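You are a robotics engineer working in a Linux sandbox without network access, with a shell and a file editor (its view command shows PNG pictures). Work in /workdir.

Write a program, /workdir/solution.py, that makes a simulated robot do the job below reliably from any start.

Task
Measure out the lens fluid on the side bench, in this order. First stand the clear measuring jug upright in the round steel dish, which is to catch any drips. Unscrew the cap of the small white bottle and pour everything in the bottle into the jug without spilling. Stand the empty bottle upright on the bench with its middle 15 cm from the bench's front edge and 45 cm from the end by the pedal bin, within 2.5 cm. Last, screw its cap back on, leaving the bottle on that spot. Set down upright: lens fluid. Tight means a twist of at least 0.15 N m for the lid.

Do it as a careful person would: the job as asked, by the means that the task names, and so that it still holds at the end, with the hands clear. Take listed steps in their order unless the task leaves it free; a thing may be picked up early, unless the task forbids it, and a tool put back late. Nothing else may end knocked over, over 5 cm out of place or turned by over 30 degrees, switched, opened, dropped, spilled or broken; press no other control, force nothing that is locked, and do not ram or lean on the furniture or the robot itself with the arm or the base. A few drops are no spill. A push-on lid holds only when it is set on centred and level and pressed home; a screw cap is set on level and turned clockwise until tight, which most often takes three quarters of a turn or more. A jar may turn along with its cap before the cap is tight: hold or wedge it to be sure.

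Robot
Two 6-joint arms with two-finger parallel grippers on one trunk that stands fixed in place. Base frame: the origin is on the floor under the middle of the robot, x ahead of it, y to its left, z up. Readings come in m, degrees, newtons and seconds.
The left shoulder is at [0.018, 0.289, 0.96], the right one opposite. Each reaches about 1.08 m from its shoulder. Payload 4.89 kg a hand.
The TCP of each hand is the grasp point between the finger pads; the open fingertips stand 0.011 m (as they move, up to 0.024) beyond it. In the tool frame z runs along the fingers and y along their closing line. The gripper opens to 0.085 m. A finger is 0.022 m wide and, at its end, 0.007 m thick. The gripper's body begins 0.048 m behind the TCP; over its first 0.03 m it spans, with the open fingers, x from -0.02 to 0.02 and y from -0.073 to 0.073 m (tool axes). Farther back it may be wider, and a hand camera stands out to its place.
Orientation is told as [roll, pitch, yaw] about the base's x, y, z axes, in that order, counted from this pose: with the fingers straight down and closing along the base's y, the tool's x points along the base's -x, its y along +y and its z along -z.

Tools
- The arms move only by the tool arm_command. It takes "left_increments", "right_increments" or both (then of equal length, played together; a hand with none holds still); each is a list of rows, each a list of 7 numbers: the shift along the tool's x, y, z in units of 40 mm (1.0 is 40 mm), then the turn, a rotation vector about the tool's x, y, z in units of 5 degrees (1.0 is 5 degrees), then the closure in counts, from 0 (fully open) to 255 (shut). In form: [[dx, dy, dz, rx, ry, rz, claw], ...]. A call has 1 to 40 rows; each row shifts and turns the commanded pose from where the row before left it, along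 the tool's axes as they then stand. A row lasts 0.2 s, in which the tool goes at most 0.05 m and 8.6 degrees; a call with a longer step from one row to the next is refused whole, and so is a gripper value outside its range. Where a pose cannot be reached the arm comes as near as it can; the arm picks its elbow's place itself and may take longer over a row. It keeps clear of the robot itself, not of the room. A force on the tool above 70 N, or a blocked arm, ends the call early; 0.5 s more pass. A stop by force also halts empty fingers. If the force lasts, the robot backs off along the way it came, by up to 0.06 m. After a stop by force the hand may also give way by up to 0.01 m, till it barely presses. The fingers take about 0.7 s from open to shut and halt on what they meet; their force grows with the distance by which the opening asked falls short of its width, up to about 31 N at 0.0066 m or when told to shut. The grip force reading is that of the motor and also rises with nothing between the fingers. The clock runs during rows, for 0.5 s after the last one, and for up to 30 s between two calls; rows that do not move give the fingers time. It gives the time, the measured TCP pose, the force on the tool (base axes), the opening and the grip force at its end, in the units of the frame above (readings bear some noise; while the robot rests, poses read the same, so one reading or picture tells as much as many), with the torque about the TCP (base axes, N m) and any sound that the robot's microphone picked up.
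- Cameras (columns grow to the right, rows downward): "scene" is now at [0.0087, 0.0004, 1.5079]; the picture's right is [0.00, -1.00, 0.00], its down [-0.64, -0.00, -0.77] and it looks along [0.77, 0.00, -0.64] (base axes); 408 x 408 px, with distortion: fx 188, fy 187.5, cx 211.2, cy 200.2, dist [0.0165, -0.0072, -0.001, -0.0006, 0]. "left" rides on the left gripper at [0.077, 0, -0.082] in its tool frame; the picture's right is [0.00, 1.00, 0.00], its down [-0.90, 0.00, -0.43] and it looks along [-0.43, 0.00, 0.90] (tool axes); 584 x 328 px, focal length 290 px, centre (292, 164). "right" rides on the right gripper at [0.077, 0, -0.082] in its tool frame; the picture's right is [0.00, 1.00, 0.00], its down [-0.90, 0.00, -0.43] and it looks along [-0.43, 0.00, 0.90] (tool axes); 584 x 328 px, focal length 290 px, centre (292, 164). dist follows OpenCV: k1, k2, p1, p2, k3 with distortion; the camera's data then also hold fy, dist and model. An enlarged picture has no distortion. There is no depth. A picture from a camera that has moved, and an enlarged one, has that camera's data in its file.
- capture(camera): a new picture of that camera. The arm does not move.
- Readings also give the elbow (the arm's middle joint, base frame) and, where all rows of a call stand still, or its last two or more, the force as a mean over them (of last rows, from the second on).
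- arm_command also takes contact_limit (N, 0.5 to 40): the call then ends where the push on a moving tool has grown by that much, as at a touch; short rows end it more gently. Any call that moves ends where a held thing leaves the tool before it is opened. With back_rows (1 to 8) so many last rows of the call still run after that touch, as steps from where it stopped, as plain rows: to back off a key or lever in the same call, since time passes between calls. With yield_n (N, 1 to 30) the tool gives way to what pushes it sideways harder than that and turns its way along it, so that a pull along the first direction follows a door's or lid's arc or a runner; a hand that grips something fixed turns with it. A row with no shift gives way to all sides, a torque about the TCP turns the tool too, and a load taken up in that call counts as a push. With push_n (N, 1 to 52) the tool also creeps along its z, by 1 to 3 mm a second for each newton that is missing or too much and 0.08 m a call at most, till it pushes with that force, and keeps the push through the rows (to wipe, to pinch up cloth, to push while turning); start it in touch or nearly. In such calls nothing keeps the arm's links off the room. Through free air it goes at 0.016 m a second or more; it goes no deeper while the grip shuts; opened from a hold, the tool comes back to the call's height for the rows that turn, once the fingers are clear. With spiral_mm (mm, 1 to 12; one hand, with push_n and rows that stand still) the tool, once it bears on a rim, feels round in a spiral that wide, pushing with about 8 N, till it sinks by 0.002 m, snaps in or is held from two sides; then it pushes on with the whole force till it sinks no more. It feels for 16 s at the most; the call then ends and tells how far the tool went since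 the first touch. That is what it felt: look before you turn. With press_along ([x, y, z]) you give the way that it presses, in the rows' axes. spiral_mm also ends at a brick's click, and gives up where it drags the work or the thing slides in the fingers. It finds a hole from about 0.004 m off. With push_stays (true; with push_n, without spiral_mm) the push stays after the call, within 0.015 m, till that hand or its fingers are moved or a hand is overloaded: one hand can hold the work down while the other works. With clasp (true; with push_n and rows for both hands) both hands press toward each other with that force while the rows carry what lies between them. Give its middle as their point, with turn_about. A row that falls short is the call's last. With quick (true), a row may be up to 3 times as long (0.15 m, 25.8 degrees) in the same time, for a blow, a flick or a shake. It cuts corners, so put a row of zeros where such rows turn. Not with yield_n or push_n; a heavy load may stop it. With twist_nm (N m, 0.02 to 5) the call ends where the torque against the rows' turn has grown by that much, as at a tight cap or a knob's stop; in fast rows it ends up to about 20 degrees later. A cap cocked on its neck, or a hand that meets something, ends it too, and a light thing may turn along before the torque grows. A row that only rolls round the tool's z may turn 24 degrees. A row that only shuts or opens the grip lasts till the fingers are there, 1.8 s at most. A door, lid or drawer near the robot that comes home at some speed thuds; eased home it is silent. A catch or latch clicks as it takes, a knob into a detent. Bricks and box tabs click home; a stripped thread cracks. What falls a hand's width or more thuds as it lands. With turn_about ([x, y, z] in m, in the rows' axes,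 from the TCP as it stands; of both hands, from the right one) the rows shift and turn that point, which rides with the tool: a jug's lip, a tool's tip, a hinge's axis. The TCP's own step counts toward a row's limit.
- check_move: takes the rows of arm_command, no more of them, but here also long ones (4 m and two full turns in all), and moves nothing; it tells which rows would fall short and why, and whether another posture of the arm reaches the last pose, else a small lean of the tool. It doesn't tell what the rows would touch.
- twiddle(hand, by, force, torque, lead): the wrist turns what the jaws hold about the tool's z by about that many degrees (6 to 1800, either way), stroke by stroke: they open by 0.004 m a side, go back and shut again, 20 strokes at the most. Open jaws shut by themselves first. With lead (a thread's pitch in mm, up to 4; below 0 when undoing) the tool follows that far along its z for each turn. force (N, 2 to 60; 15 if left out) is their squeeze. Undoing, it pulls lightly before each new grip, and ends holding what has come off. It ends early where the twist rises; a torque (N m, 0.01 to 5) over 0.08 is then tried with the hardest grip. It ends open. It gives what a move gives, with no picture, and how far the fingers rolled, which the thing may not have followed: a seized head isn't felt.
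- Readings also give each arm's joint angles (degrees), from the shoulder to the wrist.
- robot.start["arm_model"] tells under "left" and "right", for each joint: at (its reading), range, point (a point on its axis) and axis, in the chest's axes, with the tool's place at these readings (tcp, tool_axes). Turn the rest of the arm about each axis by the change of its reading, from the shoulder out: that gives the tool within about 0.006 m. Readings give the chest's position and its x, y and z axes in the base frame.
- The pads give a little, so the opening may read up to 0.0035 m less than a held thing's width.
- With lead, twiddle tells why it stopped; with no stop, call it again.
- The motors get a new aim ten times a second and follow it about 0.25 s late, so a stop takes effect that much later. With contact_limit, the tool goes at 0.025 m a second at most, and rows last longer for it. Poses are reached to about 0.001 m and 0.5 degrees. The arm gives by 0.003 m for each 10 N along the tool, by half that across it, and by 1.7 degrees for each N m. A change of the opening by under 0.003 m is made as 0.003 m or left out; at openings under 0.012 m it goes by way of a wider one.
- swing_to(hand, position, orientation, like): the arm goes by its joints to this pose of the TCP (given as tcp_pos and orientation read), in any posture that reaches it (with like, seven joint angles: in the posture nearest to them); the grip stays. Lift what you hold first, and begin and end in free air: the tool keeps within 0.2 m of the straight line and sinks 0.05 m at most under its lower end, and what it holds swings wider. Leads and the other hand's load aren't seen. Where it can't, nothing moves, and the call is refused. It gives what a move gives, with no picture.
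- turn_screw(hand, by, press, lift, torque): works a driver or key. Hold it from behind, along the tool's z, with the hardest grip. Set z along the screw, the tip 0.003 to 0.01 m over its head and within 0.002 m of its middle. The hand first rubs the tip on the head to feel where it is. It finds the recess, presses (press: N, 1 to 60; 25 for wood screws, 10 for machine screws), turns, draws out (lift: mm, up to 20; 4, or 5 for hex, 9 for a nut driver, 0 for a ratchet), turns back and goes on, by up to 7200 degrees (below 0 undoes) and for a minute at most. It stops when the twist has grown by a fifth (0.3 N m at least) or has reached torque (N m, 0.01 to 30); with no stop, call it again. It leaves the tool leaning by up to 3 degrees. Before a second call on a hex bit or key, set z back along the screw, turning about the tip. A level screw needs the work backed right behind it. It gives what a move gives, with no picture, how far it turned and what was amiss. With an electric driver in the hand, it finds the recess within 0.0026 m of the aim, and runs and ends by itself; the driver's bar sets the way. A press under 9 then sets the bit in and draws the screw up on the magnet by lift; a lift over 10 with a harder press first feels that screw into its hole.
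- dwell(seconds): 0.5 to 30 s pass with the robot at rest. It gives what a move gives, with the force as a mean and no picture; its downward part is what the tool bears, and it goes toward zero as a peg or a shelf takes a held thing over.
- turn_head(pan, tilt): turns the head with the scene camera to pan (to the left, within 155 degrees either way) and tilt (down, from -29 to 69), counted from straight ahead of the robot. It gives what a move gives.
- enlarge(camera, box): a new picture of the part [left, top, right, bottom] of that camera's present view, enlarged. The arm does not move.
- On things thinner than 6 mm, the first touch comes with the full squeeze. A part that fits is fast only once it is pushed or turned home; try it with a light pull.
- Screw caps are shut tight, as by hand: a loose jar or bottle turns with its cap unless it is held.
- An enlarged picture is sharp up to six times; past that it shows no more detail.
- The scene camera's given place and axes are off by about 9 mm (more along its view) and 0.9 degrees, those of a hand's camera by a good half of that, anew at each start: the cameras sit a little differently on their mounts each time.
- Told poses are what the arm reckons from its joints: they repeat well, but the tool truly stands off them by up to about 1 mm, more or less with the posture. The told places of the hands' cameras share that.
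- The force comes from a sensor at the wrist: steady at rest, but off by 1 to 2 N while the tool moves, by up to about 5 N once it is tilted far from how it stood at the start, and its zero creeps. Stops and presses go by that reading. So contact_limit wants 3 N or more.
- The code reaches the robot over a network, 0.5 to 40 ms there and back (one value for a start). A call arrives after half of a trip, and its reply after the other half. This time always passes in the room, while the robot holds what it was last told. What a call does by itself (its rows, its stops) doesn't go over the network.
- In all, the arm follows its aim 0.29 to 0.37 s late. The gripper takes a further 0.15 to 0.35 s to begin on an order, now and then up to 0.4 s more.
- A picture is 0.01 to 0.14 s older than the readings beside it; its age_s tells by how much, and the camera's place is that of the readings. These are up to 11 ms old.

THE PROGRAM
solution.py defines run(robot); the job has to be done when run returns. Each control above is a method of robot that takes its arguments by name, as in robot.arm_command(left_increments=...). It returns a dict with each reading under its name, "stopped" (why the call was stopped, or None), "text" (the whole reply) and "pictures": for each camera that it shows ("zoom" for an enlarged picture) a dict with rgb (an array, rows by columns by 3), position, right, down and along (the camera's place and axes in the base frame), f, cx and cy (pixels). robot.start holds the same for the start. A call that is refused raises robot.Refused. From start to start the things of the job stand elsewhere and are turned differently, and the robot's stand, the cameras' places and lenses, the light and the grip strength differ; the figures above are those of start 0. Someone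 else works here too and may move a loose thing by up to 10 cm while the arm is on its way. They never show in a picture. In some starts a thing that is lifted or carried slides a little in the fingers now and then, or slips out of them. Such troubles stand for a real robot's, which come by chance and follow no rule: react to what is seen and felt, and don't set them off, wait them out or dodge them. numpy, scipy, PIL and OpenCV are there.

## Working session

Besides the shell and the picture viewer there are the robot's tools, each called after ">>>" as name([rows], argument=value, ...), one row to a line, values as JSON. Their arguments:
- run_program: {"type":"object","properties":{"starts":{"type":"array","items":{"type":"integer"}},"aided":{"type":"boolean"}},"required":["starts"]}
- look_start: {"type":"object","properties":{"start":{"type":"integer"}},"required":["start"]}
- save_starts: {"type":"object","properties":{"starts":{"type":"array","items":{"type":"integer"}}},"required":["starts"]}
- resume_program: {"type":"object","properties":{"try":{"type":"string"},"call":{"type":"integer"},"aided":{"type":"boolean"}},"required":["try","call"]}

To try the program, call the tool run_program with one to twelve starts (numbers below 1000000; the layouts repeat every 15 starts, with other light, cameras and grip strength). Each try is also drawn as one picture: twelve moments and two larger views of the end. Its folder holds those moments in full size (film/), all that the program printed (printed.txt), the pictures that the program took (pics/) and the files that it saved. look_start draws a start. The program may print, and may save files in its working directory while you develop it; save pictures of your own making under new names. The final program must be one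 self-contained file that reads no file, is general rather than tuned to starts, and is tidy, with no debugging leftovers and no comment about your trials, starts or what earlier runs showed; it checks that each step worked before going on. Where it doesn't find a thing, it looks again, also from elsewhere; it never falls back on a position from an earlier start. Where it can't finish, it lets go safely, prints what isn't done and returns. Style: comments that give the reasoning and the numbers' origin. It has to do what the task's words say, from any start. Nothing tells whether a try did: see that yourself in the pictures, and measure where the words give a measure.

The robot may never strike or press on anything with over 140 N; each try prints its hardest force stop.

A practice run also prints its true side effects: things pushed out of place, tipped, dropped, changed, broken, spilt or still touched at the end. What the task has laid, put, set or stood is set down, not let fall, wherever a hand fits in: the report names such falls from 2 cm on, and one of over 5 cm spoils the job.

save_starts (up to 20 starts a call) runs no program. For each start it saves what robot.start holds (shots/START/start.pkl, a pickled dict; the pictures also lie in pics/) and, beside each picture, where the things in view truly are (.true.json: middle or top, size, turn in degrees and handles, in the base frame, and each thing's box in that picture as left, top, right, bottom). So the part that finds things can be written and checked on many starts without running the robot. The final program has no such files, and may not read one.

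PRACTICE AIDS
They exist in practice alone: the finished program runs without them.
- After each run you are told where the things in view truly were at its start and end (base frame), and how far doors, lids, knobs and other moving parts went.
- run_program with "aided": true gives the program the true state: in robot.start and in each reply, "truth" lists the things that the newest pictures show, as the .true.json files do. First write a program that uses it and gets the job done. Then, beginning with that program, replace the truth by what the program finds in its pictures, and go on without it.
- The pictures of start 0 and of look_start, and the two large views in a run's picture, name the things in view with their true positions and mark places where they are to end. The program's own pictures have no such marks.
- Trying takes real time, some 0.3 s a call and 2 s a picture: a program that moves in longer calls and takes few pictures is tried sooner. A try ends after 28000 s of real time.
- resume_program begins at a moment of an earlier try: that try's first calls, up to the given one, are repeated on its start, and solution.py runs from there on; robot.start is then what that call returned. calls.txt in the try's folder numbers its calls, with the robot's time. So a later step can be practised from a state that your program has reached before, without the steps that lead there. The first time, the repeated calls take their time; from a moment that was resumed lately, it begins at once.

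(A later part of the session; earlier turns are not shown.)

>>> run_program(starts=[200,201,202,203,204,205,206,207,208,209,210,211])

```text
start 200: the program ran to its end; ended at 428 s after 359 calls; force stops 0; side effects: none; picture: runs/024_start200/film.png
truly, at the start (base frame, m): measuring jug middle [0.685, -0.37, 0.922], turned 180.0 degrees; steel parts dish middle [0.69, -0.162, 0.871], turned 160.0 degrees; lens fluid bottle middle [0.642, 0.249, 0.905], turned 169.0 degrees; side bench top [0.82, -0.2, 0.85], turned 180.0 degrees; lid middle [0.642, 0.249, 0.954], turned 169.0 degrees
truly, at the end (base frame, m): measuring jug middle [0.679, -0.164, 0.936], turned 175.0 degrees; steel parts dish middle [0.69, -0.162, 0.871], turned 160.0 degrees; lens fluid bottle middle [0.734, -0.006, 0.905], turned 169.0 degrees; side bench top [0.82, -0.2, 0.85], turned 180.0 degrees; lid middle [0.734, -0.006, 0.954], turned -23.0 degrees; clamp bar middle [0.75, 0.2, 0.858], turned -100.0 degrees; felt wax applicator middle [0.9, 0.02, 0.874], turned 180.0 degrees; wire brush middle [0.76, 0.36, 0.87], turned -172.0 degrees
truly, parts that move: degreaser spray trigger turns from 0 (shut) to 20 (open) degrees: -0 at the start, -0 to -0 on the way, -0 at the end
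Done.

start 201: the program ran to its end; ended at 419 s after 355 calls; force stops 0; side effects: none; picture: runs/024_start201/film.png
truly, at the start (base frame, m): measuring jug middle [0.685, -0.37, 0.922], turned 180.0 degrees; steel parts dish middle [0.716, -0.174, 0.871], turned 33.0 degrees; lens fluid bottle middle [0.707, -0.014, 0.905], turned 163.0 degrees; side bench top [0.82, -0.2, 0.85], turned 180.0 degrees; lid middle [0.707, -0.014, 0.954], turned 163.0 degrees
truly, at the end (base frame, m): measuring jug middle [0.702, -0.177, 0.936], turned -179.0 degrees; steel parts dish middle [0.716, -0.174, 0.871], turned 33.0 degrees; lens fluid bottle middle [0.739, -0.001, 0.905], turned 162.0 degrees; side bench top [0.82, -0.2, 0.85], turned 180.0 degrees; lid middle [0.739, -0.001, 0.954], turned -32.0 degrees; clamp bar middle [0.75, 0.2, 0.858], turned -100.0 degrees; felt wax applicator middle [0.9, 0.02, 0.874], turned 180.0 degrees; wire brush middle [0.76, 0.36, 0.87], turned -172.0 degrees; cover plate middle [0.98, 0.15, 0.854], turned -90.0 degrees
truly, parts that move: degreaser spray trigger turns from 0 (shut) to 20 (open) degrees: -0 at the start, -0 to -0 on the way, -0 at the end
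Done.

start 202: the program ran to its end; ended at 422 s after 357 calls; force stops 0; side effects: none; picture: runs/024_start202/film.png
truly, at the start (base frame, m): measuring jug middle [0.672, -0.358, 0.922], turned 165.0 degrees; steel parts dish middle [0.816, -0.139, 0.871], turned 23.0 degrees; lens fluid bottle middle [0.734, 0.041, 0.905], turned -100.0 degrees; side bench top [0.82, -0.2, 0.85], turned 180.0 degrees
truly, at the end (base frame, m): measuring jug middle [0.802, -0.133, 0.936], turned 166.0 degrees; steel parts dish middle [0.816, -0.139, 0.871], turned 23.0 degrees; lens fluid bottle middle [0.738, 0.0, 0.905], turned -101.0 degrees; side bench top [0.82, -0.2, 0.85], turned 180.0 degrees; lid middle [0.738, 0.0, 0.954], turned 68.0 degrees; clamp bar middle [0.75, 0.2, 0.858], turned -100.0 degrees; felt wax applicator middle [0.9, 0.02, 0.874], turned 180.0 degrees; wire brush middle [0.76, 0.36, 0.87], turned -172.0 degrees
truly, parts that move: degreaser spray trigger turns from 0 (shut) to 20 (open) degrees: -0 at the start, -0 to -0 on the way, -0 at the end
Done.

start 203: the program ran to its end; ended at 423 s after 351 calls; force stops 0; side effects: none; picture: runs/024_start203/film.png
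truly, at the start (base frame, m): measuring jug middle [0.747, -0.388, 0.922], turned 8.0 degrees; steel parts dish middle [0.671, -0.195, 0.871], turned -26.0 degrees; lens fluid bottle middle [0.776, -0.022, 0.905], turned -75.0 degrees; side bench top [0.82, -0.25, 0.85], turned -180.0 degrees
truly, at the end (base frame, m): measuring jug middle [0.688, -0.194, 0.936], turned 7.0 degrees; steel parts dish middle [0.671, -0.195, 0.871], turned -26.0 degrees; lens fluid bottle middle [0.737, -0.054, 0.905], turned -73.0 degrees; side bench top [0.82, -0.25, 0.85], turned -180.0 degrees; lid middle [0.737, -0.054, 0.954], turned 93.0 degrees; clamp bar middle [0.75, 0.15, 0.858], turned -100.0 degrees; felt wax applicator middle [0.9, -0.03, 0.874], turned -180.0 degrees; wire brush middle [0.76, 0.31, 0.87], turned -172.0 degrees
truly, parts that move: degreaser spray trigger turns from 0 (shut) to 20 (open) degrees: -0 at the start, -0 to -0 on the way, -0 at the end
Done.

start 204: the program ran to its end; ended at 426 s after 357 calls; force stops 0; side effects: none; picture: runs/024_start204/film.png
truly, at the start (base frame, m): measuring jug middle [0.729, -0.378, 0.922], turned 9.0 degrees; steel parts dish middle [0.84, -0.14, 0.871], turned 84.0 degrees; lens fluid bottle middle [0.75, 0.055, 0.905], turned -24.0 degrees; side bench top [0.82, -0.2, 0.85], turned -180.0 degrees
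truly, at the end (base frame, m): measuring jug middle [0.857, -0.139, 0.936], turned 10.0 degrees; steel parts dish middle [0.84, -0.14, 0.871], turned 84.0 degrees; lens fluid bottle middle [0.737, 0.001, 0.905], turned -12.0 degrees; side bench top [0.82, -0.2, 0.85], turned -180.0 degrees; lid middle [0.737, 0.001, 0.954], turned 147.0 degrees; clamp bar middle [0.75, 0.2, 0.858], turned -100.0 degrees; felt wax applicator middle [0.9, 0.02, 0.874], turned -180.0 degrees; wire brush middle [0.76, 0.36, 0.87], turned -172.0 degrees; cover plate middle [0.98, 0.15, 0.854], turned -90.0 degrees
truly, parts that move: degreaser spray trigger turns from 0 (shut) to 20 (open) degrees: -0 at the start, -0 to -0 on the way, -0 at the end
Done.

start 205: the program ran to its end; ended at 435 s after 359 calls; force stops 0; side effects: none; picture: runs/024_start205/film.png
truly, at the start (base frame, m): measuring jug middle [0.793, -0.365, 0.922], turned 3.0 degrees; steel parts dish middle [0.8, -0.147, 0.871], turned 168.0 degrees; lens fluid bottle middle [0.697, 0.198, 0.905], turned 50.0 degrees; side bench top [0.87, -0.2, 0.85], turned 180.0 degrees
truly, at the end (base frame, m): measuring jug middle [0.817, -0.148, 0.936], turned 2.0 degrees; steel parts dish middle [0.8, -0.147, 0.871], turned 168.0 degrees; lens fluid bottle middle [0.781, 0.002, 0.905], turned 49.0 degrees; side bench top [0.87, -0.2, 0.85], turned 180.0 degrees; lid middle [0.781, 0.002, 0.954], turned -138.0 degrees; clamp bar middle [0.8, 0.2, 0.858], turned -100.0 degrees; felt wax applicator middle [0.95, 0.02, 0.874], turned 180.0 degrees; wire brush middle [0.81, 0.36, 0.87], turned -172.0 degrees
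truly, parts that move: degreaser spray trigger turns from 0 (shut) to 20 (open) degrees: -0 at the start, -0 to -0 on the way, -0 at the end
Done.

start 206: the program ran to its end; ended at 435 s after 359 calls; force stops 0; side effects: none; picture: runs/024_start206/film.png
truly, at the start (base frame, m): measuring jug middle [0.685, -0.37, 0.922], turned 180.0 degrees; steel parts dish middle [0.663, -0.171, 0.871], turned -82.0 degrees; lens fluid bottle middle [0.648, 0.26, 0.905], turned -22.0 degrees; side bench top [0.82, -0.2, 0.85], turned 180.0 degrees; lid middle [0.648, 0.26, 0.954], turned -22.0 degrees
truly, at the end (base frame, m): measuring jug middle [0.646, -0.173, 0.936], turned -179.0 degrees; steel parts dish middle [0.663, -0.171, 0.871], turned -82.0 degrees; lens fluid bottle middle [0.743, 0.003, 0.905], turned -22.0 degrees; side bench top [0.82, -0.2, 0.85], turned 180.0 degrees; lid middle [0.743, 0.003, 0.954], turned 150.0 degrees; clamp bar middle [0.75, 0.2, 0.858], turned -100.0 degrees; felt wax applicator middle [0.9, 0.02, 0.874], turned 180.0 degrees; wire brush middle [0.76, 0.36, 0.87], turned -172.0 degrees
truly, parts that move: degreaser spray trigger turns from 0 (shut) to 20 (open) degrees: -0 at the start, -0 to -0 on the way, -0 at the end
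Done.

start 207: the program ran to its end; ended at 442 s after 353 calls; force stops 0; side effects: none; picture: runs/024_start207/film.png
truly, at the start (base frame, m): measuring jug middle [0.685, -0.37, 0.922], turned 180.0 degrees; steel parts dish middle [0.773, -0.133, 0.871], turned -85.0 degrees; lens fluid bottle middle [0.787, 0.018, 0.905], turned 176.0 degrees; side bench top [0.82, -0.2, 0.85], turned -180.0 degrees
truly, at the end (base frame, m): measuring jug middle [0.759, -0.134, 0.936], turned 179.0 degrees; steel parts dish middle [0.773, -0.133, 0.871], turned -85.0 degrees; lens fluid bottle middle [0.738, -0.003, 0.905], turned 170.0 degrees; side bench top [0.82, -0.2, 0.85], turned -180.0 degrees; lid middle [0.738, -0.003, 0.954], turned -12.0 degrees; clamp bar middle [0.75, 0.2, 0.858], turned -100.0 degrees; felt wax applicator middle [0.9, 0.02, 0.874], turned -180.0 degrees; wire brush middle [0.76, 0.36, 0.87], turned -172.0 degrees; cover plate middle [0.98, 0.15, 0.854], turned -90.0 degrees
truly, parts that move: degreaser spray trigger turns from 0 (shut) to 20 (open) degrees: -0 at the start, -0 to -0 on the way, -0 at the end
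Done.

start 208: the program ran to its end; ended at 429 s after 355 calls; force stops 0; side effects: none; picture: runs/024_start208/film.png
truly, at the start (base frame, m): measuring jug middle [0.635, -0.37, 0.922], turned 180.0 degrees; steel parts dish middle [0.635, -0.161, 0.871], turned -28.0 degrees; lens fluid bottle middle [0.565, 0.066, 0.905], turned -9.0 degrees; side bench top [0.77, -0.2, 0.85], turned 180.0 degrees; lid middle [0.565, 0.066, 0.954], turned -9.0 degrees
truly, at the end (base frame, m): measuring jug middle [0.622, -0.163, 0.936], turned 179.0 degrees; steel parts dish middle [0.635, -0.161, 0.871], turned -28.0 degrees; lens fluid bottle middle [0.694, -0.003, 0.905], turned -11.0 degrees; side bench top [0.77, -0.2, 0.85], turned 180.0 degrees; lid middle [0.694, -0.003, 0.954], turned 159.0 degrees; clamp bar middle [0.7, 0.2, 0.858], turned -100.0 degrees; felt wax applicator middle [0.85, 0.02, 0.874], turned 180.0 degrees; wire brush middle [0.71, 0.36, 0.87], turned -172.0 degrees
truly, parts that move: degreaser spray trigger turns from 0 (shut) to 20 (open) degrees: -0 at the start, -0 to -0 on the way, -0 at the end
Done.

start 209: the program ran to its end; ended at 440 s after 373 calls; force stops 0; side effects: none; picture: runs/024_start209/film.png
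truly, at the start (base frame, m): measuring jug middle [0.746, -0.37, 0.922], turned -167.0 degrees; steel parts dish middle [0.809, -0.173, 0.871], turned -86.0 degrees; lens fluid bottle middle [0.869, -0.015, 0.905], turned -65.0 degrees; side bench top [0.87, -0.2, 0.85], turned 180.0 degrees
truly, at the end (base frame, m): measuring jug middle [0.796, -0.179, 0.936], turned -168.0 degrees; steel parts dish middle [0.809, -0.173, 0.871], turned -86.0 degrees; lens fluid bottle middle [0.79, 0.001, 0.905], turned -71.0 degrees; side bench top [0.87, -0.2, 0.85], turned 180.0 degrees; lid middle [0.79, 0.001, 0.954], turned 103.0 degrees; clamp bar middle [0.8, 0.2, 0.858], turned -100.0 degrees; felt wax applicator middle [0.95, 0.02, 0.874], turned 180.0 degrees; wire brush middle [0.81, 0.36, 0.87], turned -172.0 degrees
truly, parts that move: degreaser spray trigger turns from 0 (shut) to 20 (open) degrees: -0 at the start, -0 to -0 on the way, -0 at the end
Done.

start 210: the program ran to its end; ended at 426 s after 359 calls; force stops 0; side effects: none; picture: runs/024_start210/film.png
truly, at the start (base frame, m): measuring jug middle [0.685, -0.37, 0.922], turned 180.0 degrees; steel parts dish middle [0.818, -0.135, 0.871], turned -79.0 degrees; lens fluid bottle middle [0.625, 0.095, 0.905], turned 119.0 degrees; side bench top [0.82, -0.2, 0.85], turned -180.0 degrees; lid middle [0.625, 0.095, 0.954], turned 119.0 degrees
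truly, at the end (base frame, m): measuring jug middle [0.807, -0.135, 0.936], turned 179.0 degrees; steel parts dish middle [0.818, -0.135, 0.871], turned -79.0 degrees; lens fluid bottle middle [0.739, -0.001, 0.905], turned 118.0 degrees; side bench top [0.82, -0.2, 0.85], turned -180.0 degrees; lid middle [0.739, -0.001, 0.954], turned -70.0 degrees; clamp bar middle [0.75, 0.2, 0.858], turned -100.0 degrees; felt wax applicator middle [0.9, 0.02, 0.874], turned -180.0 degrees; wire brush middle [0.76, 0.36, 0.87], turned -172.0 degrees
truly, parts that move: degreaser spray trigger turns from 0 (shut) to 20 (open) degrees: -0 at the start, -0 to -0 on the way, -0 at the end
Done.

start 211: the program ran to its end; ended at 413 s after 355 calls; force stops 0; side effects: none; picture: runs/024_start211/film.png
truly, at the start (base frame, m): measuring jug middle [0.735, -0.37, 0.922], turned 180.0 degrees; steel parts dish middle [0.744, -0.158, 0.871], turned 87.0 degrees; lens fluid bottle middle [0.684, 0.101, 0.905], turned -138.0 degrees; side bench top [0.87, -0.2, 0.85], turned 180.0 degrees; lid middle [0.684, 0.101, 0.954], turned -138.0 degrees
truly, at the end (base frame, m): measuring jug middle [0.731, -0.159, 0.936], turned 179.0 degrees; steel parts dish middle [0.744, -0.158, 0.871], turned 87.0 degrees; lens fluid bottle middle [0.792, -0.003, 0.905], turned -136.0 degrees; side bench top [0.87, -0.2, 0.85], turned 180.0 degrees; lid middle [0.792, -0.003, 0.954], turned 33.0 degrees; clamp bar middle [0.8, 0.2, 0.858], turned -100.0 degrees; felt wax applicator middle [0.95, 0.02, 0.874], turned 180.0 degrees; wire brush middle [0.81, 0.36, 0.87], turned -172.0 degrees; cover plate middle [1.03, 0.15, 0.854], turned -90.0 degrees
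truly, parts that move: degreaser spray trigger turns from 0 (shut) to 20 (open) degrees: -0 at the start, -0 to -0 on the way, -0 at the end
Done.
```

```bash
cd /workdir && cmp solution.py dev/solution_024.py && echo same
```

```text
same
```

View /workdir/runs/024_start205/film.png

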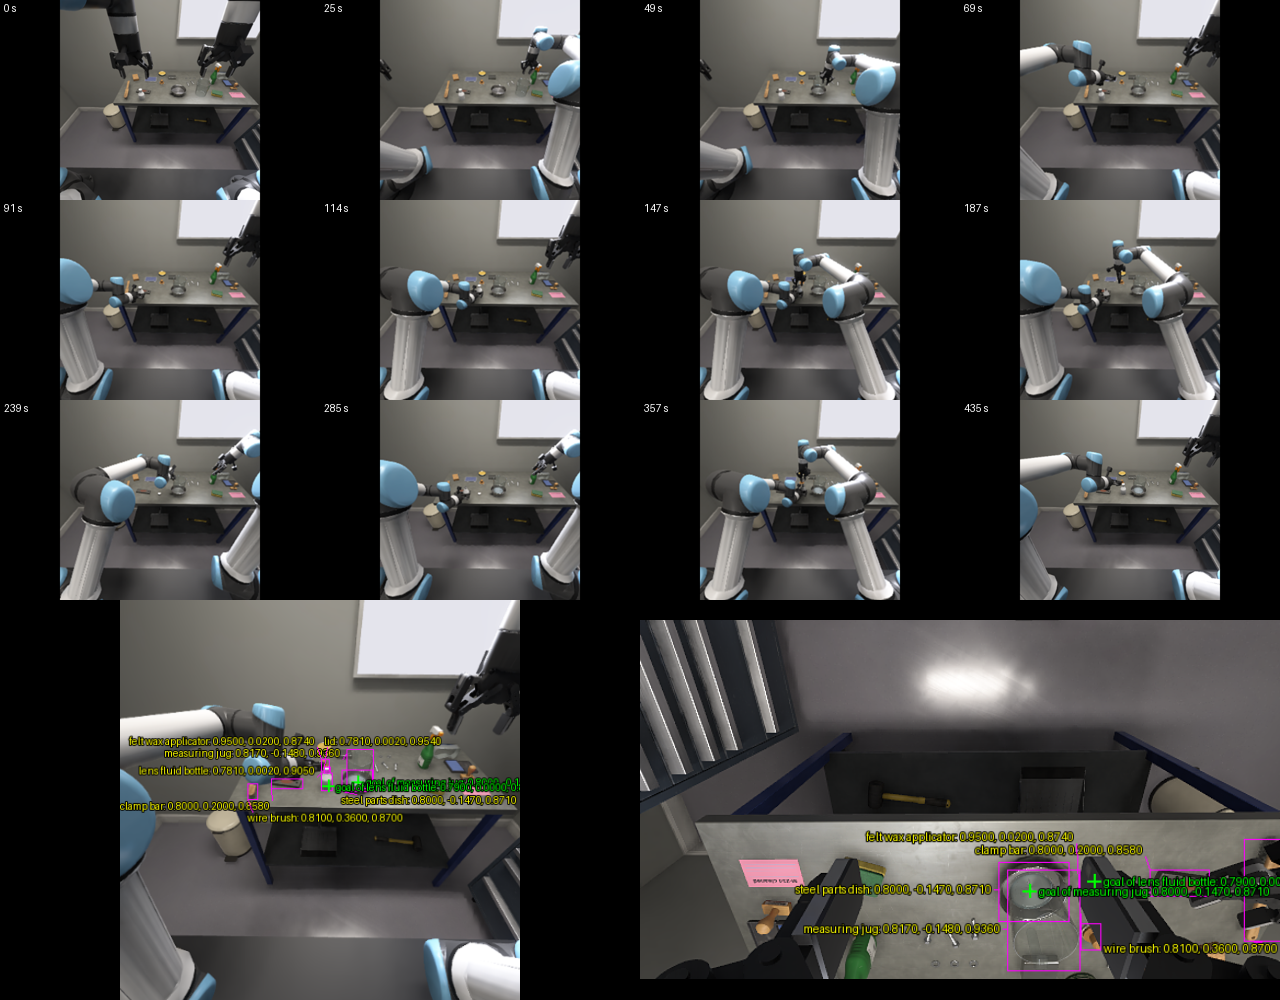

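>>> run_program(starts=[212,213,214,215,216,217,218,219,220,221,222,223])

```text
start 212: the program ran to its end; ended at 435 s after 366 calls; force stops 0; side effects: none; picture: runs/025_start212/film.png
truly, at the start (base frame, m): measuring jug middle [0.672, -0.35, 0.922], turned -2.0 degrees; steel parts dish middle [0.881, -0.115, 0.871], turned 74.0 degrees; lens fluid bottle middle [0.846, 0.236, 0.905], turned 128.0 degrees; side bench top [0.82, -0.2, 0.85], turned 180.0 degrees
truly, at the end (base frame, m): measuring jug middle [0.899, -0.12, 0.936], turned -4.0 degrees; steel parts dish middle [0.881, -0.115, 0.871], turned 74.0 degrees; lens fluid bottle middle [0.745, -0.002, 0.905], turned 129.0 degrees; side bench top [0.82, -0.2, 0.85], turned 180.0 degrees; lid middle [0.745, -0.002, 0.954], turned -64.0 degrees; clamp bar middle [0.75, 0.2, 0.858], turned -100.0 degrees; felt wax applicator middle [0.9, 0.02, 0.874], turned 180.0 degrees; wire brush middle [0.76, 0.36, 0.87], turned -172.0 degrees; cover plate middle [0.98, 0.15, 0.854], turned -90.0 degrees
truly, parts that move: degreaser spray trigger turns from 0 (shut) to 20 (open) degrees: -0 at the start, -0 to -0 on the way, -0 at the end
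Done.

start 213: the program ran to its end; ended at 411 s after 359 calls; force stops 0; side effects: none; picture: runs/025_start213/film.png
truly, at the start (base frame, m): measuring jug middle [0.71, -0.342, 0.922], turned -10.0 degrees; steel parts dish middle [0.846, -0.144, 0.871], turned 84.0 degrees; lens fluid bottle middle [0.655, 0.014, 0.905], turned -78.0 degrees; side bench top [0.82, -0.2, 0.85], turned 180.0 degrees; lid middle [0.655, 0.014, 0.954], turned -78.0 degrees
truly, at the end (base frame, m): measuring jug middle [0.862, -0.148, 0.936], turned -12.0 degrees; steel parts dish middle [0.846, -0.144, 0.871], turned 84.0 degrees; lens fluid bottle middle [0.734, -0.001, 0.905], turned -77.0 degrees; side bench top [0.82, -0.2, 0.85], turned 180.0 degrees; lid middle [0.734, -0.001, 0.954], turned 93.0 degrees; clamp bar middle [0.75, 0.2, 0.858], turned -100.0 degrees; felt wax applicator middle [0.9, 0.02, 0.874], turned 180.0 degrees; wire brush middle [0.76, 0.36, 0.87], turned -172.0 degrees; cover plate middle [0.98, 0.15, 0.854], turned -90.0 degrees
truly, parts that move: degreaser spray trigger turns from 0 (shut) to 20 (open) degrees: -0 at the start, -0 to -0 on the way, -0 at the end
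Done.

start 214: the program ran to its end; ended at 403 s after 350 calls; force stops 0; side effects: none; picture: runs/025_start214/film.png
truly, at the start (base frame, m): measuring jug middle [0.77, -0.411, 0.922], turned 0.0 degrees; steel parts dish middle [0.7, -0.208, 0.871], turned -97.0 degrees; lens fluid bottle middle [0.691, 0.011, 0.905], turned -167.0 degrees; side bench top [0.82, -0.25, 0.85], turned -180.0 degrees
truly, at the end (base frame, m): measuring jug middle [0.716, -0.208, 0.936], turned -1.0 degrees; steel parts dish middle [0.7, -0.208, 0.871], turned -97.0 degrees; lens fluid bottle middle [0.737, -0.047, 0.905], turned -163.0 degrees; side bench top [0.82, -0.25, 0.85], turned -180.0 degrees; lid middle [0.737, -0.047, 0.954], turned 6.0 degrees; clamp bar middle [0.75, 0.15, 0.858], turned -100.0 degrees; felt wax applicator middle [0.9, -0.03, 0.874], turned -180.0 degrees; wire brush middle [0.76, 0.31, 0.87], turned -172.0 degrees; cover plate middle [0.98, 0.1, 0.854], turned -90.0 degrees
truly, parts that move: degreaser spray trigger turns from 0 (shut) to 20 (open) degrees: -0 at the start, -0 to -0 on the way, -0 at the end
Done.

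start 215: the program ran to its end; ended at 427 s after 359 calls; force stops 0; side effects: none; picture: runs/025_start215/film.png
truly, at the start (base frame, m): measuring jug middle [0.685, -0.37, 0.922], turned 180.0 degrees; steel parts dish middle [0.69, -0.162, 0.871], turned 160.0 degrees; lens fluid bottle middle [0.642, 0.249, 0.905], turned 169.0 degrees; side bench top [0.82, -0.2, 0.85], turned 180.0 degrees
truly, at the end (base frame, m): measuring jug middle [0.677, -0.162, 0.936], turned 180.0 degrees; steel parts dish middle [0.69, -0.162, 0.871], turned 160.0 degrees; lens fluid bottle middle [0.738, 0.003, 0.905], turned 169.0 degrees; side bench top [0.82, -0.2, 0.85], turned 180.0 degrees; lid middle [0.738, 0.003, 0.954], turned -21.0 degrees; clamp bar middle [0.75, 0.2, 0.858], turned -100.0 degrees; felt wax applicator middle [0.9, 0.02, 0.874], turned 180.0 degrees; wire brush middle [0.76, 0.36, 0.87], turned -172.0 degrees; cover plate middle [0.98, 0.15, 0.854], turned -90.0 degrees
truly, parts that move: degreaser spray trigger turns from 0 (shut) to 20 (open) degrees: -0 at the start, -0 to -0 on the way, -0 at the end
Done.

start 216: the program ran to its end; ended at 405 s after 355 calls; force stops 0; side effects: none; picture: runs/025_start216/film.png
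truly, at the start (base frame, m): measuring jug middle [0.685, -0.37, 0.922], turned 180.0 degrees; steel parts dish middle [0.716, -0.174, 0.871], turned 33.0 degrees; lens fluid bottle middle [0.707, -0.014, 0.905], turned 163.0 degrees; side bench top [0.82, -0.2, 0.85], turned 180.0 degrees
truly, at the end (base frame, m): measuring jug middle [0.702, -0.175, 0.936], turned 180.0 degrees; steel parts dish middle [0.716, -0.174, 0.871], turned 33.0 degrees; lens fluid bottle middle [0.741, -0.004, 0.905], turned 166.0 degrees; side bench top [0.82, -0.2, 0.85], turned 180.0 degrees; lid middle [0.741, -0.004, 0.954], turned -22.0 degrees; clamp bar middle [0.75, 0.2, 0.858], turned -100.0 degrees; felt wax applicator middle [0.9, 0.02, 0.874], turned 180.0 degrees; wire brush middle [0.76, 0.36, 0.87], turned -172.0 degrees; cover plate middle [0.98, 0.15, 0.854], turned -90.0 degrees
truly, parts that move: degreaser spray trigger turns from 0 (shut) to 20 (open) degrees: -0 at the start, -0 to -0 on the way, -0 at the end
Done.

start 217: the program ran to its end; ended at 440 s after 369 calls; force stops 0; side effects: none; picture: runs/025_start217/film.png
truly, at the start (base frame, m): measuring jug middle [0.672, -0.358, 0.922], turned 165.0 degrees; steel parts dish middle [0.816, -0.139, 0.871], turned 23.0 degrees; lens fluid bottle middle [0.734, 0.041, 0.905], turned -100.0 degrees; side bench top [0.82, -0.2, 0.85], turned 180.0 degrees; lid middle [0.734, 0.041, 0.954], turned -100.0 degrees
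truly, at the end (base frame, m): measuring jug middle [0.804, -0.136, 0.936], turned 170.0 degrees; steel parts dish middle [0.816, -0.139, 0.871], turned 23.0 degrees; lens fluid bottle middle [0.745, 0.006, 0.905], turned -101.0 degrees; side bench top [0.82, -0.2, 0.85], turned 180.0 degrees; lid middle [0.745, 0.006, 0.954], turned 69.0 degrees; clamp bar middle [0.75, 0.2, 0.858], turned -100.0 degrees; felt wax applicator middle [0.9, 0.02, 0.874], turned 180.0 degrees; wire brush middle [0.76, 0.36, 0.87], turned -172.0 degrees; cover plate middle [0.98, 0.15, 0.854], turned -90.0 degrees
truly, parts that move: degreaser spray trigger turns from 0 (shut) to 20 (open) degrees: -0 at the start, -0 to -0 on the way, -0 at the end
Done.

start 218: the program ran to its end; ended at 423 s after 351 calls; force stops 0; side effects: none; picture: runs/025_start218/film.png
truly, at the start (base frame, m): measuring jug middle [0.747, -0.388, 0.922], turned 8.0 degrees; steel parts dish middle [0.671, -0.195, 0.871], turned -26.0 degrees; lens fluid bottle middle [0.776, -0.022, 0.905], turned -75.0 degrees; side bench top [0.82, -0.25, 0.85], turned 180.0 degrees
truly, at the end (base frame, m): measuring jug middle [0.689, -0.195, 0.936], turned 6.0 degrees; steel parts dish middle [0.671, -0.195, 0.871], turned -26.0 degrees; lens fluid bottle middle [0.739, -0.051, 0.905], turned -74.0 degrees; side bench top [0.82, -0.25, 0.85], turned 180.0 degrees; lid middle [0.739, -0.051, 0.954], turned 94.0 degrees; clamp bar middle [0.75, 0.15, 0.858], turned -100.0 degrees; felt wax applicator middle [0.9, -0.03, 0.874], turned 180.0 degrees; wire brush middle [0.76, 0.31, 0.87], turned -172.0 degrees
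truly, parts that move: degreaser spray trigger turns from 0 (shut) to 20 (open) degrees: -0 at the start, -0 to -0 on the way, -0 at the end
Done.

start 219: the program ran to its end; ended at 425 s after 355 calls; force stops 0; side effects: none; picture: runs/025_start219/film.png
truly, at the start (base frame, m): measuring jug middle [0.729, -0.378, 0.922], turned 9.0 degrees; steel parts dish middle [0.84, -0.14, 0.871], turned 84.0 degrees; lens fluid bottle middle [0.75, 0.055, 0.905], turned -24.0 degrees; side bench top [0.82, -0.2, 0.85], turned 180.0 degrees
truly, at the end (base frame, m): measuring jug middle [0.856, -0.142, 0.936], turned 7.0 degrees; steel parts dish middle [0.84, -0.14, 0.871], turned 84.0 degrees; lens fluid bottle middle [0.74, 0.005, 0.905], turned -24.0 degrees; side bench top [0.82, -0.2, 0.85], turned 180.0 degrees; lid middle [0.74, 0.005, 0.954], turned 145.0 degrees; clamp bar middle [0.75, 0.2, 0.858], turned -100.0 degrees; felt wax applicator middle [0.9, 0.02, 0.874], turned 180.0 degrees; wire brush middle [0.76, 0.36, 0.87], turned -172.0 degrees; cover plate middle [0.98, 0.15, 0.854], turned -90.0 degrees
truly, parts that move: degreaser spray trigger turns from 0 (shut) to 20 (open) degrees: -0 at the start, -0 to -0 on the way, -0 at the end
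Done.

start 220: the program ran to its end; ended at 427 s after 359 calls; force stops 0; side effects: none; picture: runs/025_start220/film.png
truly, at the start (base frame, m): measuring jug middle [0.794, -0.365, 0.922], turned 3.0 degrees; steel parts dish middle [0.8, -0.147, 0.871], turned 168.0 degrees; lens fluid bottle middle [0.697, 0.198, 0.905], turned 50.0 degrees; side bench top [0.87, -0.2, 0.85], turned -180.0 degrees; lid middle [0.697, 0.198, 0.954], turned 50.0 degrees
truly, at the end (base frame, m): measuring jug middle [0.815, -0.151, 0.936], turned 1.0 degrees; steel parts dish middle [0.8, -0.147, 0.871], turned 168.0 degrees; lens fluid bottle middle [0.79, -0.001, 0.905], turned 49.0 degrees; side bench top [0.87, -0.2, 0.85], turned -180.0 degrees; lid middle [0.79, -0.001, 0.954], turned -140.0 degrees; clamp bar middle [0.8, 0.2, 0.858], turned -100.0 degrees; felt wax applicator middle [0.95, 0.02, 0.874], turned -180.0 degrees; wire brush middle [0.81, 0.36, 0.87], turned -172.0 degrees; cover plate middle [1.03, 0.15, 0.854], turned -90.0 degrees
truly, parts that move: degreaser spray trigger turns from 0 (shut) to 20 (open) degrees: -0 at the start, -0 to -0 on the way, -0 at the end
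Done.

start 221: the program ran to its end; ended at 428 s after 363 calls; force stops 0; side effects: none; picture: runs/025_start221/film.png
truly, at the start (base frame, m): measuring jug middle [0.685, -0.37, 0.922], turned 180.0 degrees; steel parts dish middle [0.663, -0.171, 0.871], turned -82.0 degrees; lens fluid bottle middle [0.648, 0.26, 0.905], turned -22.0 degrees; side bench top [0.82, -0.2, 0.85], turned 180.0 degrees
truly, at the end (base frame, m): measuring jug middle [0.651, -0.171, 0.936], turned 179.0 degrees; steel parts dish middle [0.663, -0.171, 0.871], turned -82.0 degrees; lens fluid bottle middle [0.738, 0.001, 0.905], turned -21.0 degrees; side bench top [0.82, -0.2, 0.85], turned 180.0 degrees; lid middle [0.738, 0.001, 0.954], turned 145.0 degrees; clamp bar middle [0.75, 0.2, 0.858], turned -100.0 degrees; felt wax applicator middle [0.9, 0.02, 0.874], turned 180.0 degrees; wire brush middle [0.76, 0.36, 0.87], turned -172.0 degrees; cover plate middle [0.98, 0.15, 0.854], turned -90.0 degrees
truly, parts that move: degreaser spray trigger turns from 0 (shut) to 20 (open) degrees: -0 at the start, -0 to -0 on the way, -0 at the end
Done.

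start 222: the program ran to its end; ended at 400 s after 351 calls; force stops 0; side effects: none; picture: runs/025_start222/film.png
truly, at the start (base frame, m): measuring jug middle [0.685, -0.37, 0.922], turned 180.0 degrees; steel parts dish middle [0.773, -0.133, 0.871], turned -85.0 degrees; lens fluid bottle middle [0.787, 0.018, 0.905], turned 176.0 degrees; side bench top [0.82, -0.2, 0.85], turned 180.0 degrees
truly, at the end (base frame, m): measuring jug middle [0.758, -0.134, 0.936], turned -179.0 degrees; steel parts dish middle [0.773, -0.133, 0.871], turned -85.0 degrees; lens fluid bottle middle [0.738, -0.002, 0.905], turned 174.0 degrees; side bench top [0.82, -0.2, 0.85], turned 180.0 degrees; lid middle [0.738, -0.002, 0.954], turned -14.0 degrees; clamp bar middle [0.75, 0.2, 0.858], turned -100.0 degrees; felt wax applicator middle [0.9, 0.02, 0.874], turned 180.0 degrees; wire brush middle [0.76, 0.36, 0.87], turned -172.0 degrees; cover plate middle [0.98, 0.15, 0.854], turned -90.0 degrees
truly, parts that move: degreaser spray trigger turns from 0 (shut) to 20 (open) degrees: -0 at the start, -0 to -0 on the way, -0 at the end
Done.

start 223: the program ran to its end; ended at 428 s after 355 calls; force stops 0; side effects: none; picture: runs/025_start223/film.png
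truly, at the start (base frame, m): measuring jug middle [0.635, -0.37, 0.922], turned 180.0 degrees; steel parts dish middle [0.635, -0.161, 0.871], turned -28.0 degrees; lens fluid bottle middle [0.565, 0.066, 0.905], turned -9.0 degrees; side bench top [0.77, -0.2, 0.85], turned 180.0 degrees; lid middle [0.565, 0.066, 0.954], turned -9.0 degrees
truly, at the end (base frame, m): measuring jug middle [0.623, -0.162, 0.936], turned -179.0 degrees; steel parts dish middle [0.635, -0.161, 0.871], turned -28.0 degrees; lens fluid bottle middle [0.685, 0.001, 0.905], turned -11.0 degrees; side bench top [0.77, -0.2, 0.85], turned 180.0 degrees; lid middle [0.685, 0.001, 0.954], turned 160.0 degrees; clamp bar middle [0.7, 0.2, 0.858], turned -100.0 degrees; felt wax applicator middle [0.85, 0.02, 0.874], turned 180.0 degrees; wire brush middle [0.71, 0.36, 0.87], turned -172.0 degrees; cover plate middle [0.93, 0.15, 0.854], turned -90.0 degrees
truly, parts that move: degreaser spray trigger turns from 0 (shut) to 20 (open) degrees: -0 at the start, -0 to -0 on the way, -0 at the end
Done.
```

```bash
cd /workdir && cmp solution.py dev/solution_024.py && cmp solution.py runs/025_start223/solution.py && echo "same as tried"; grep -nE "print\(|truth|pickle|[^._a-z]open\(|imwrite|trial|debug|earlier|TODO|start [0-9]" solution.py; awk 'length>120' solution.py | wc -l; cat runs/024_*/printed.txt runs/025_*/printed.txt | sort | uniq -c
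```

```text
same as tried
444:    def open(self, width=WIDEST):
1031:                print(f"Trouble ({name}): {trouble}")
1034:            print("NOT DONE:", "; ".join(name for name, _ in steps[index:]))
1036:    print("Done.")
0
     24 Done.
```

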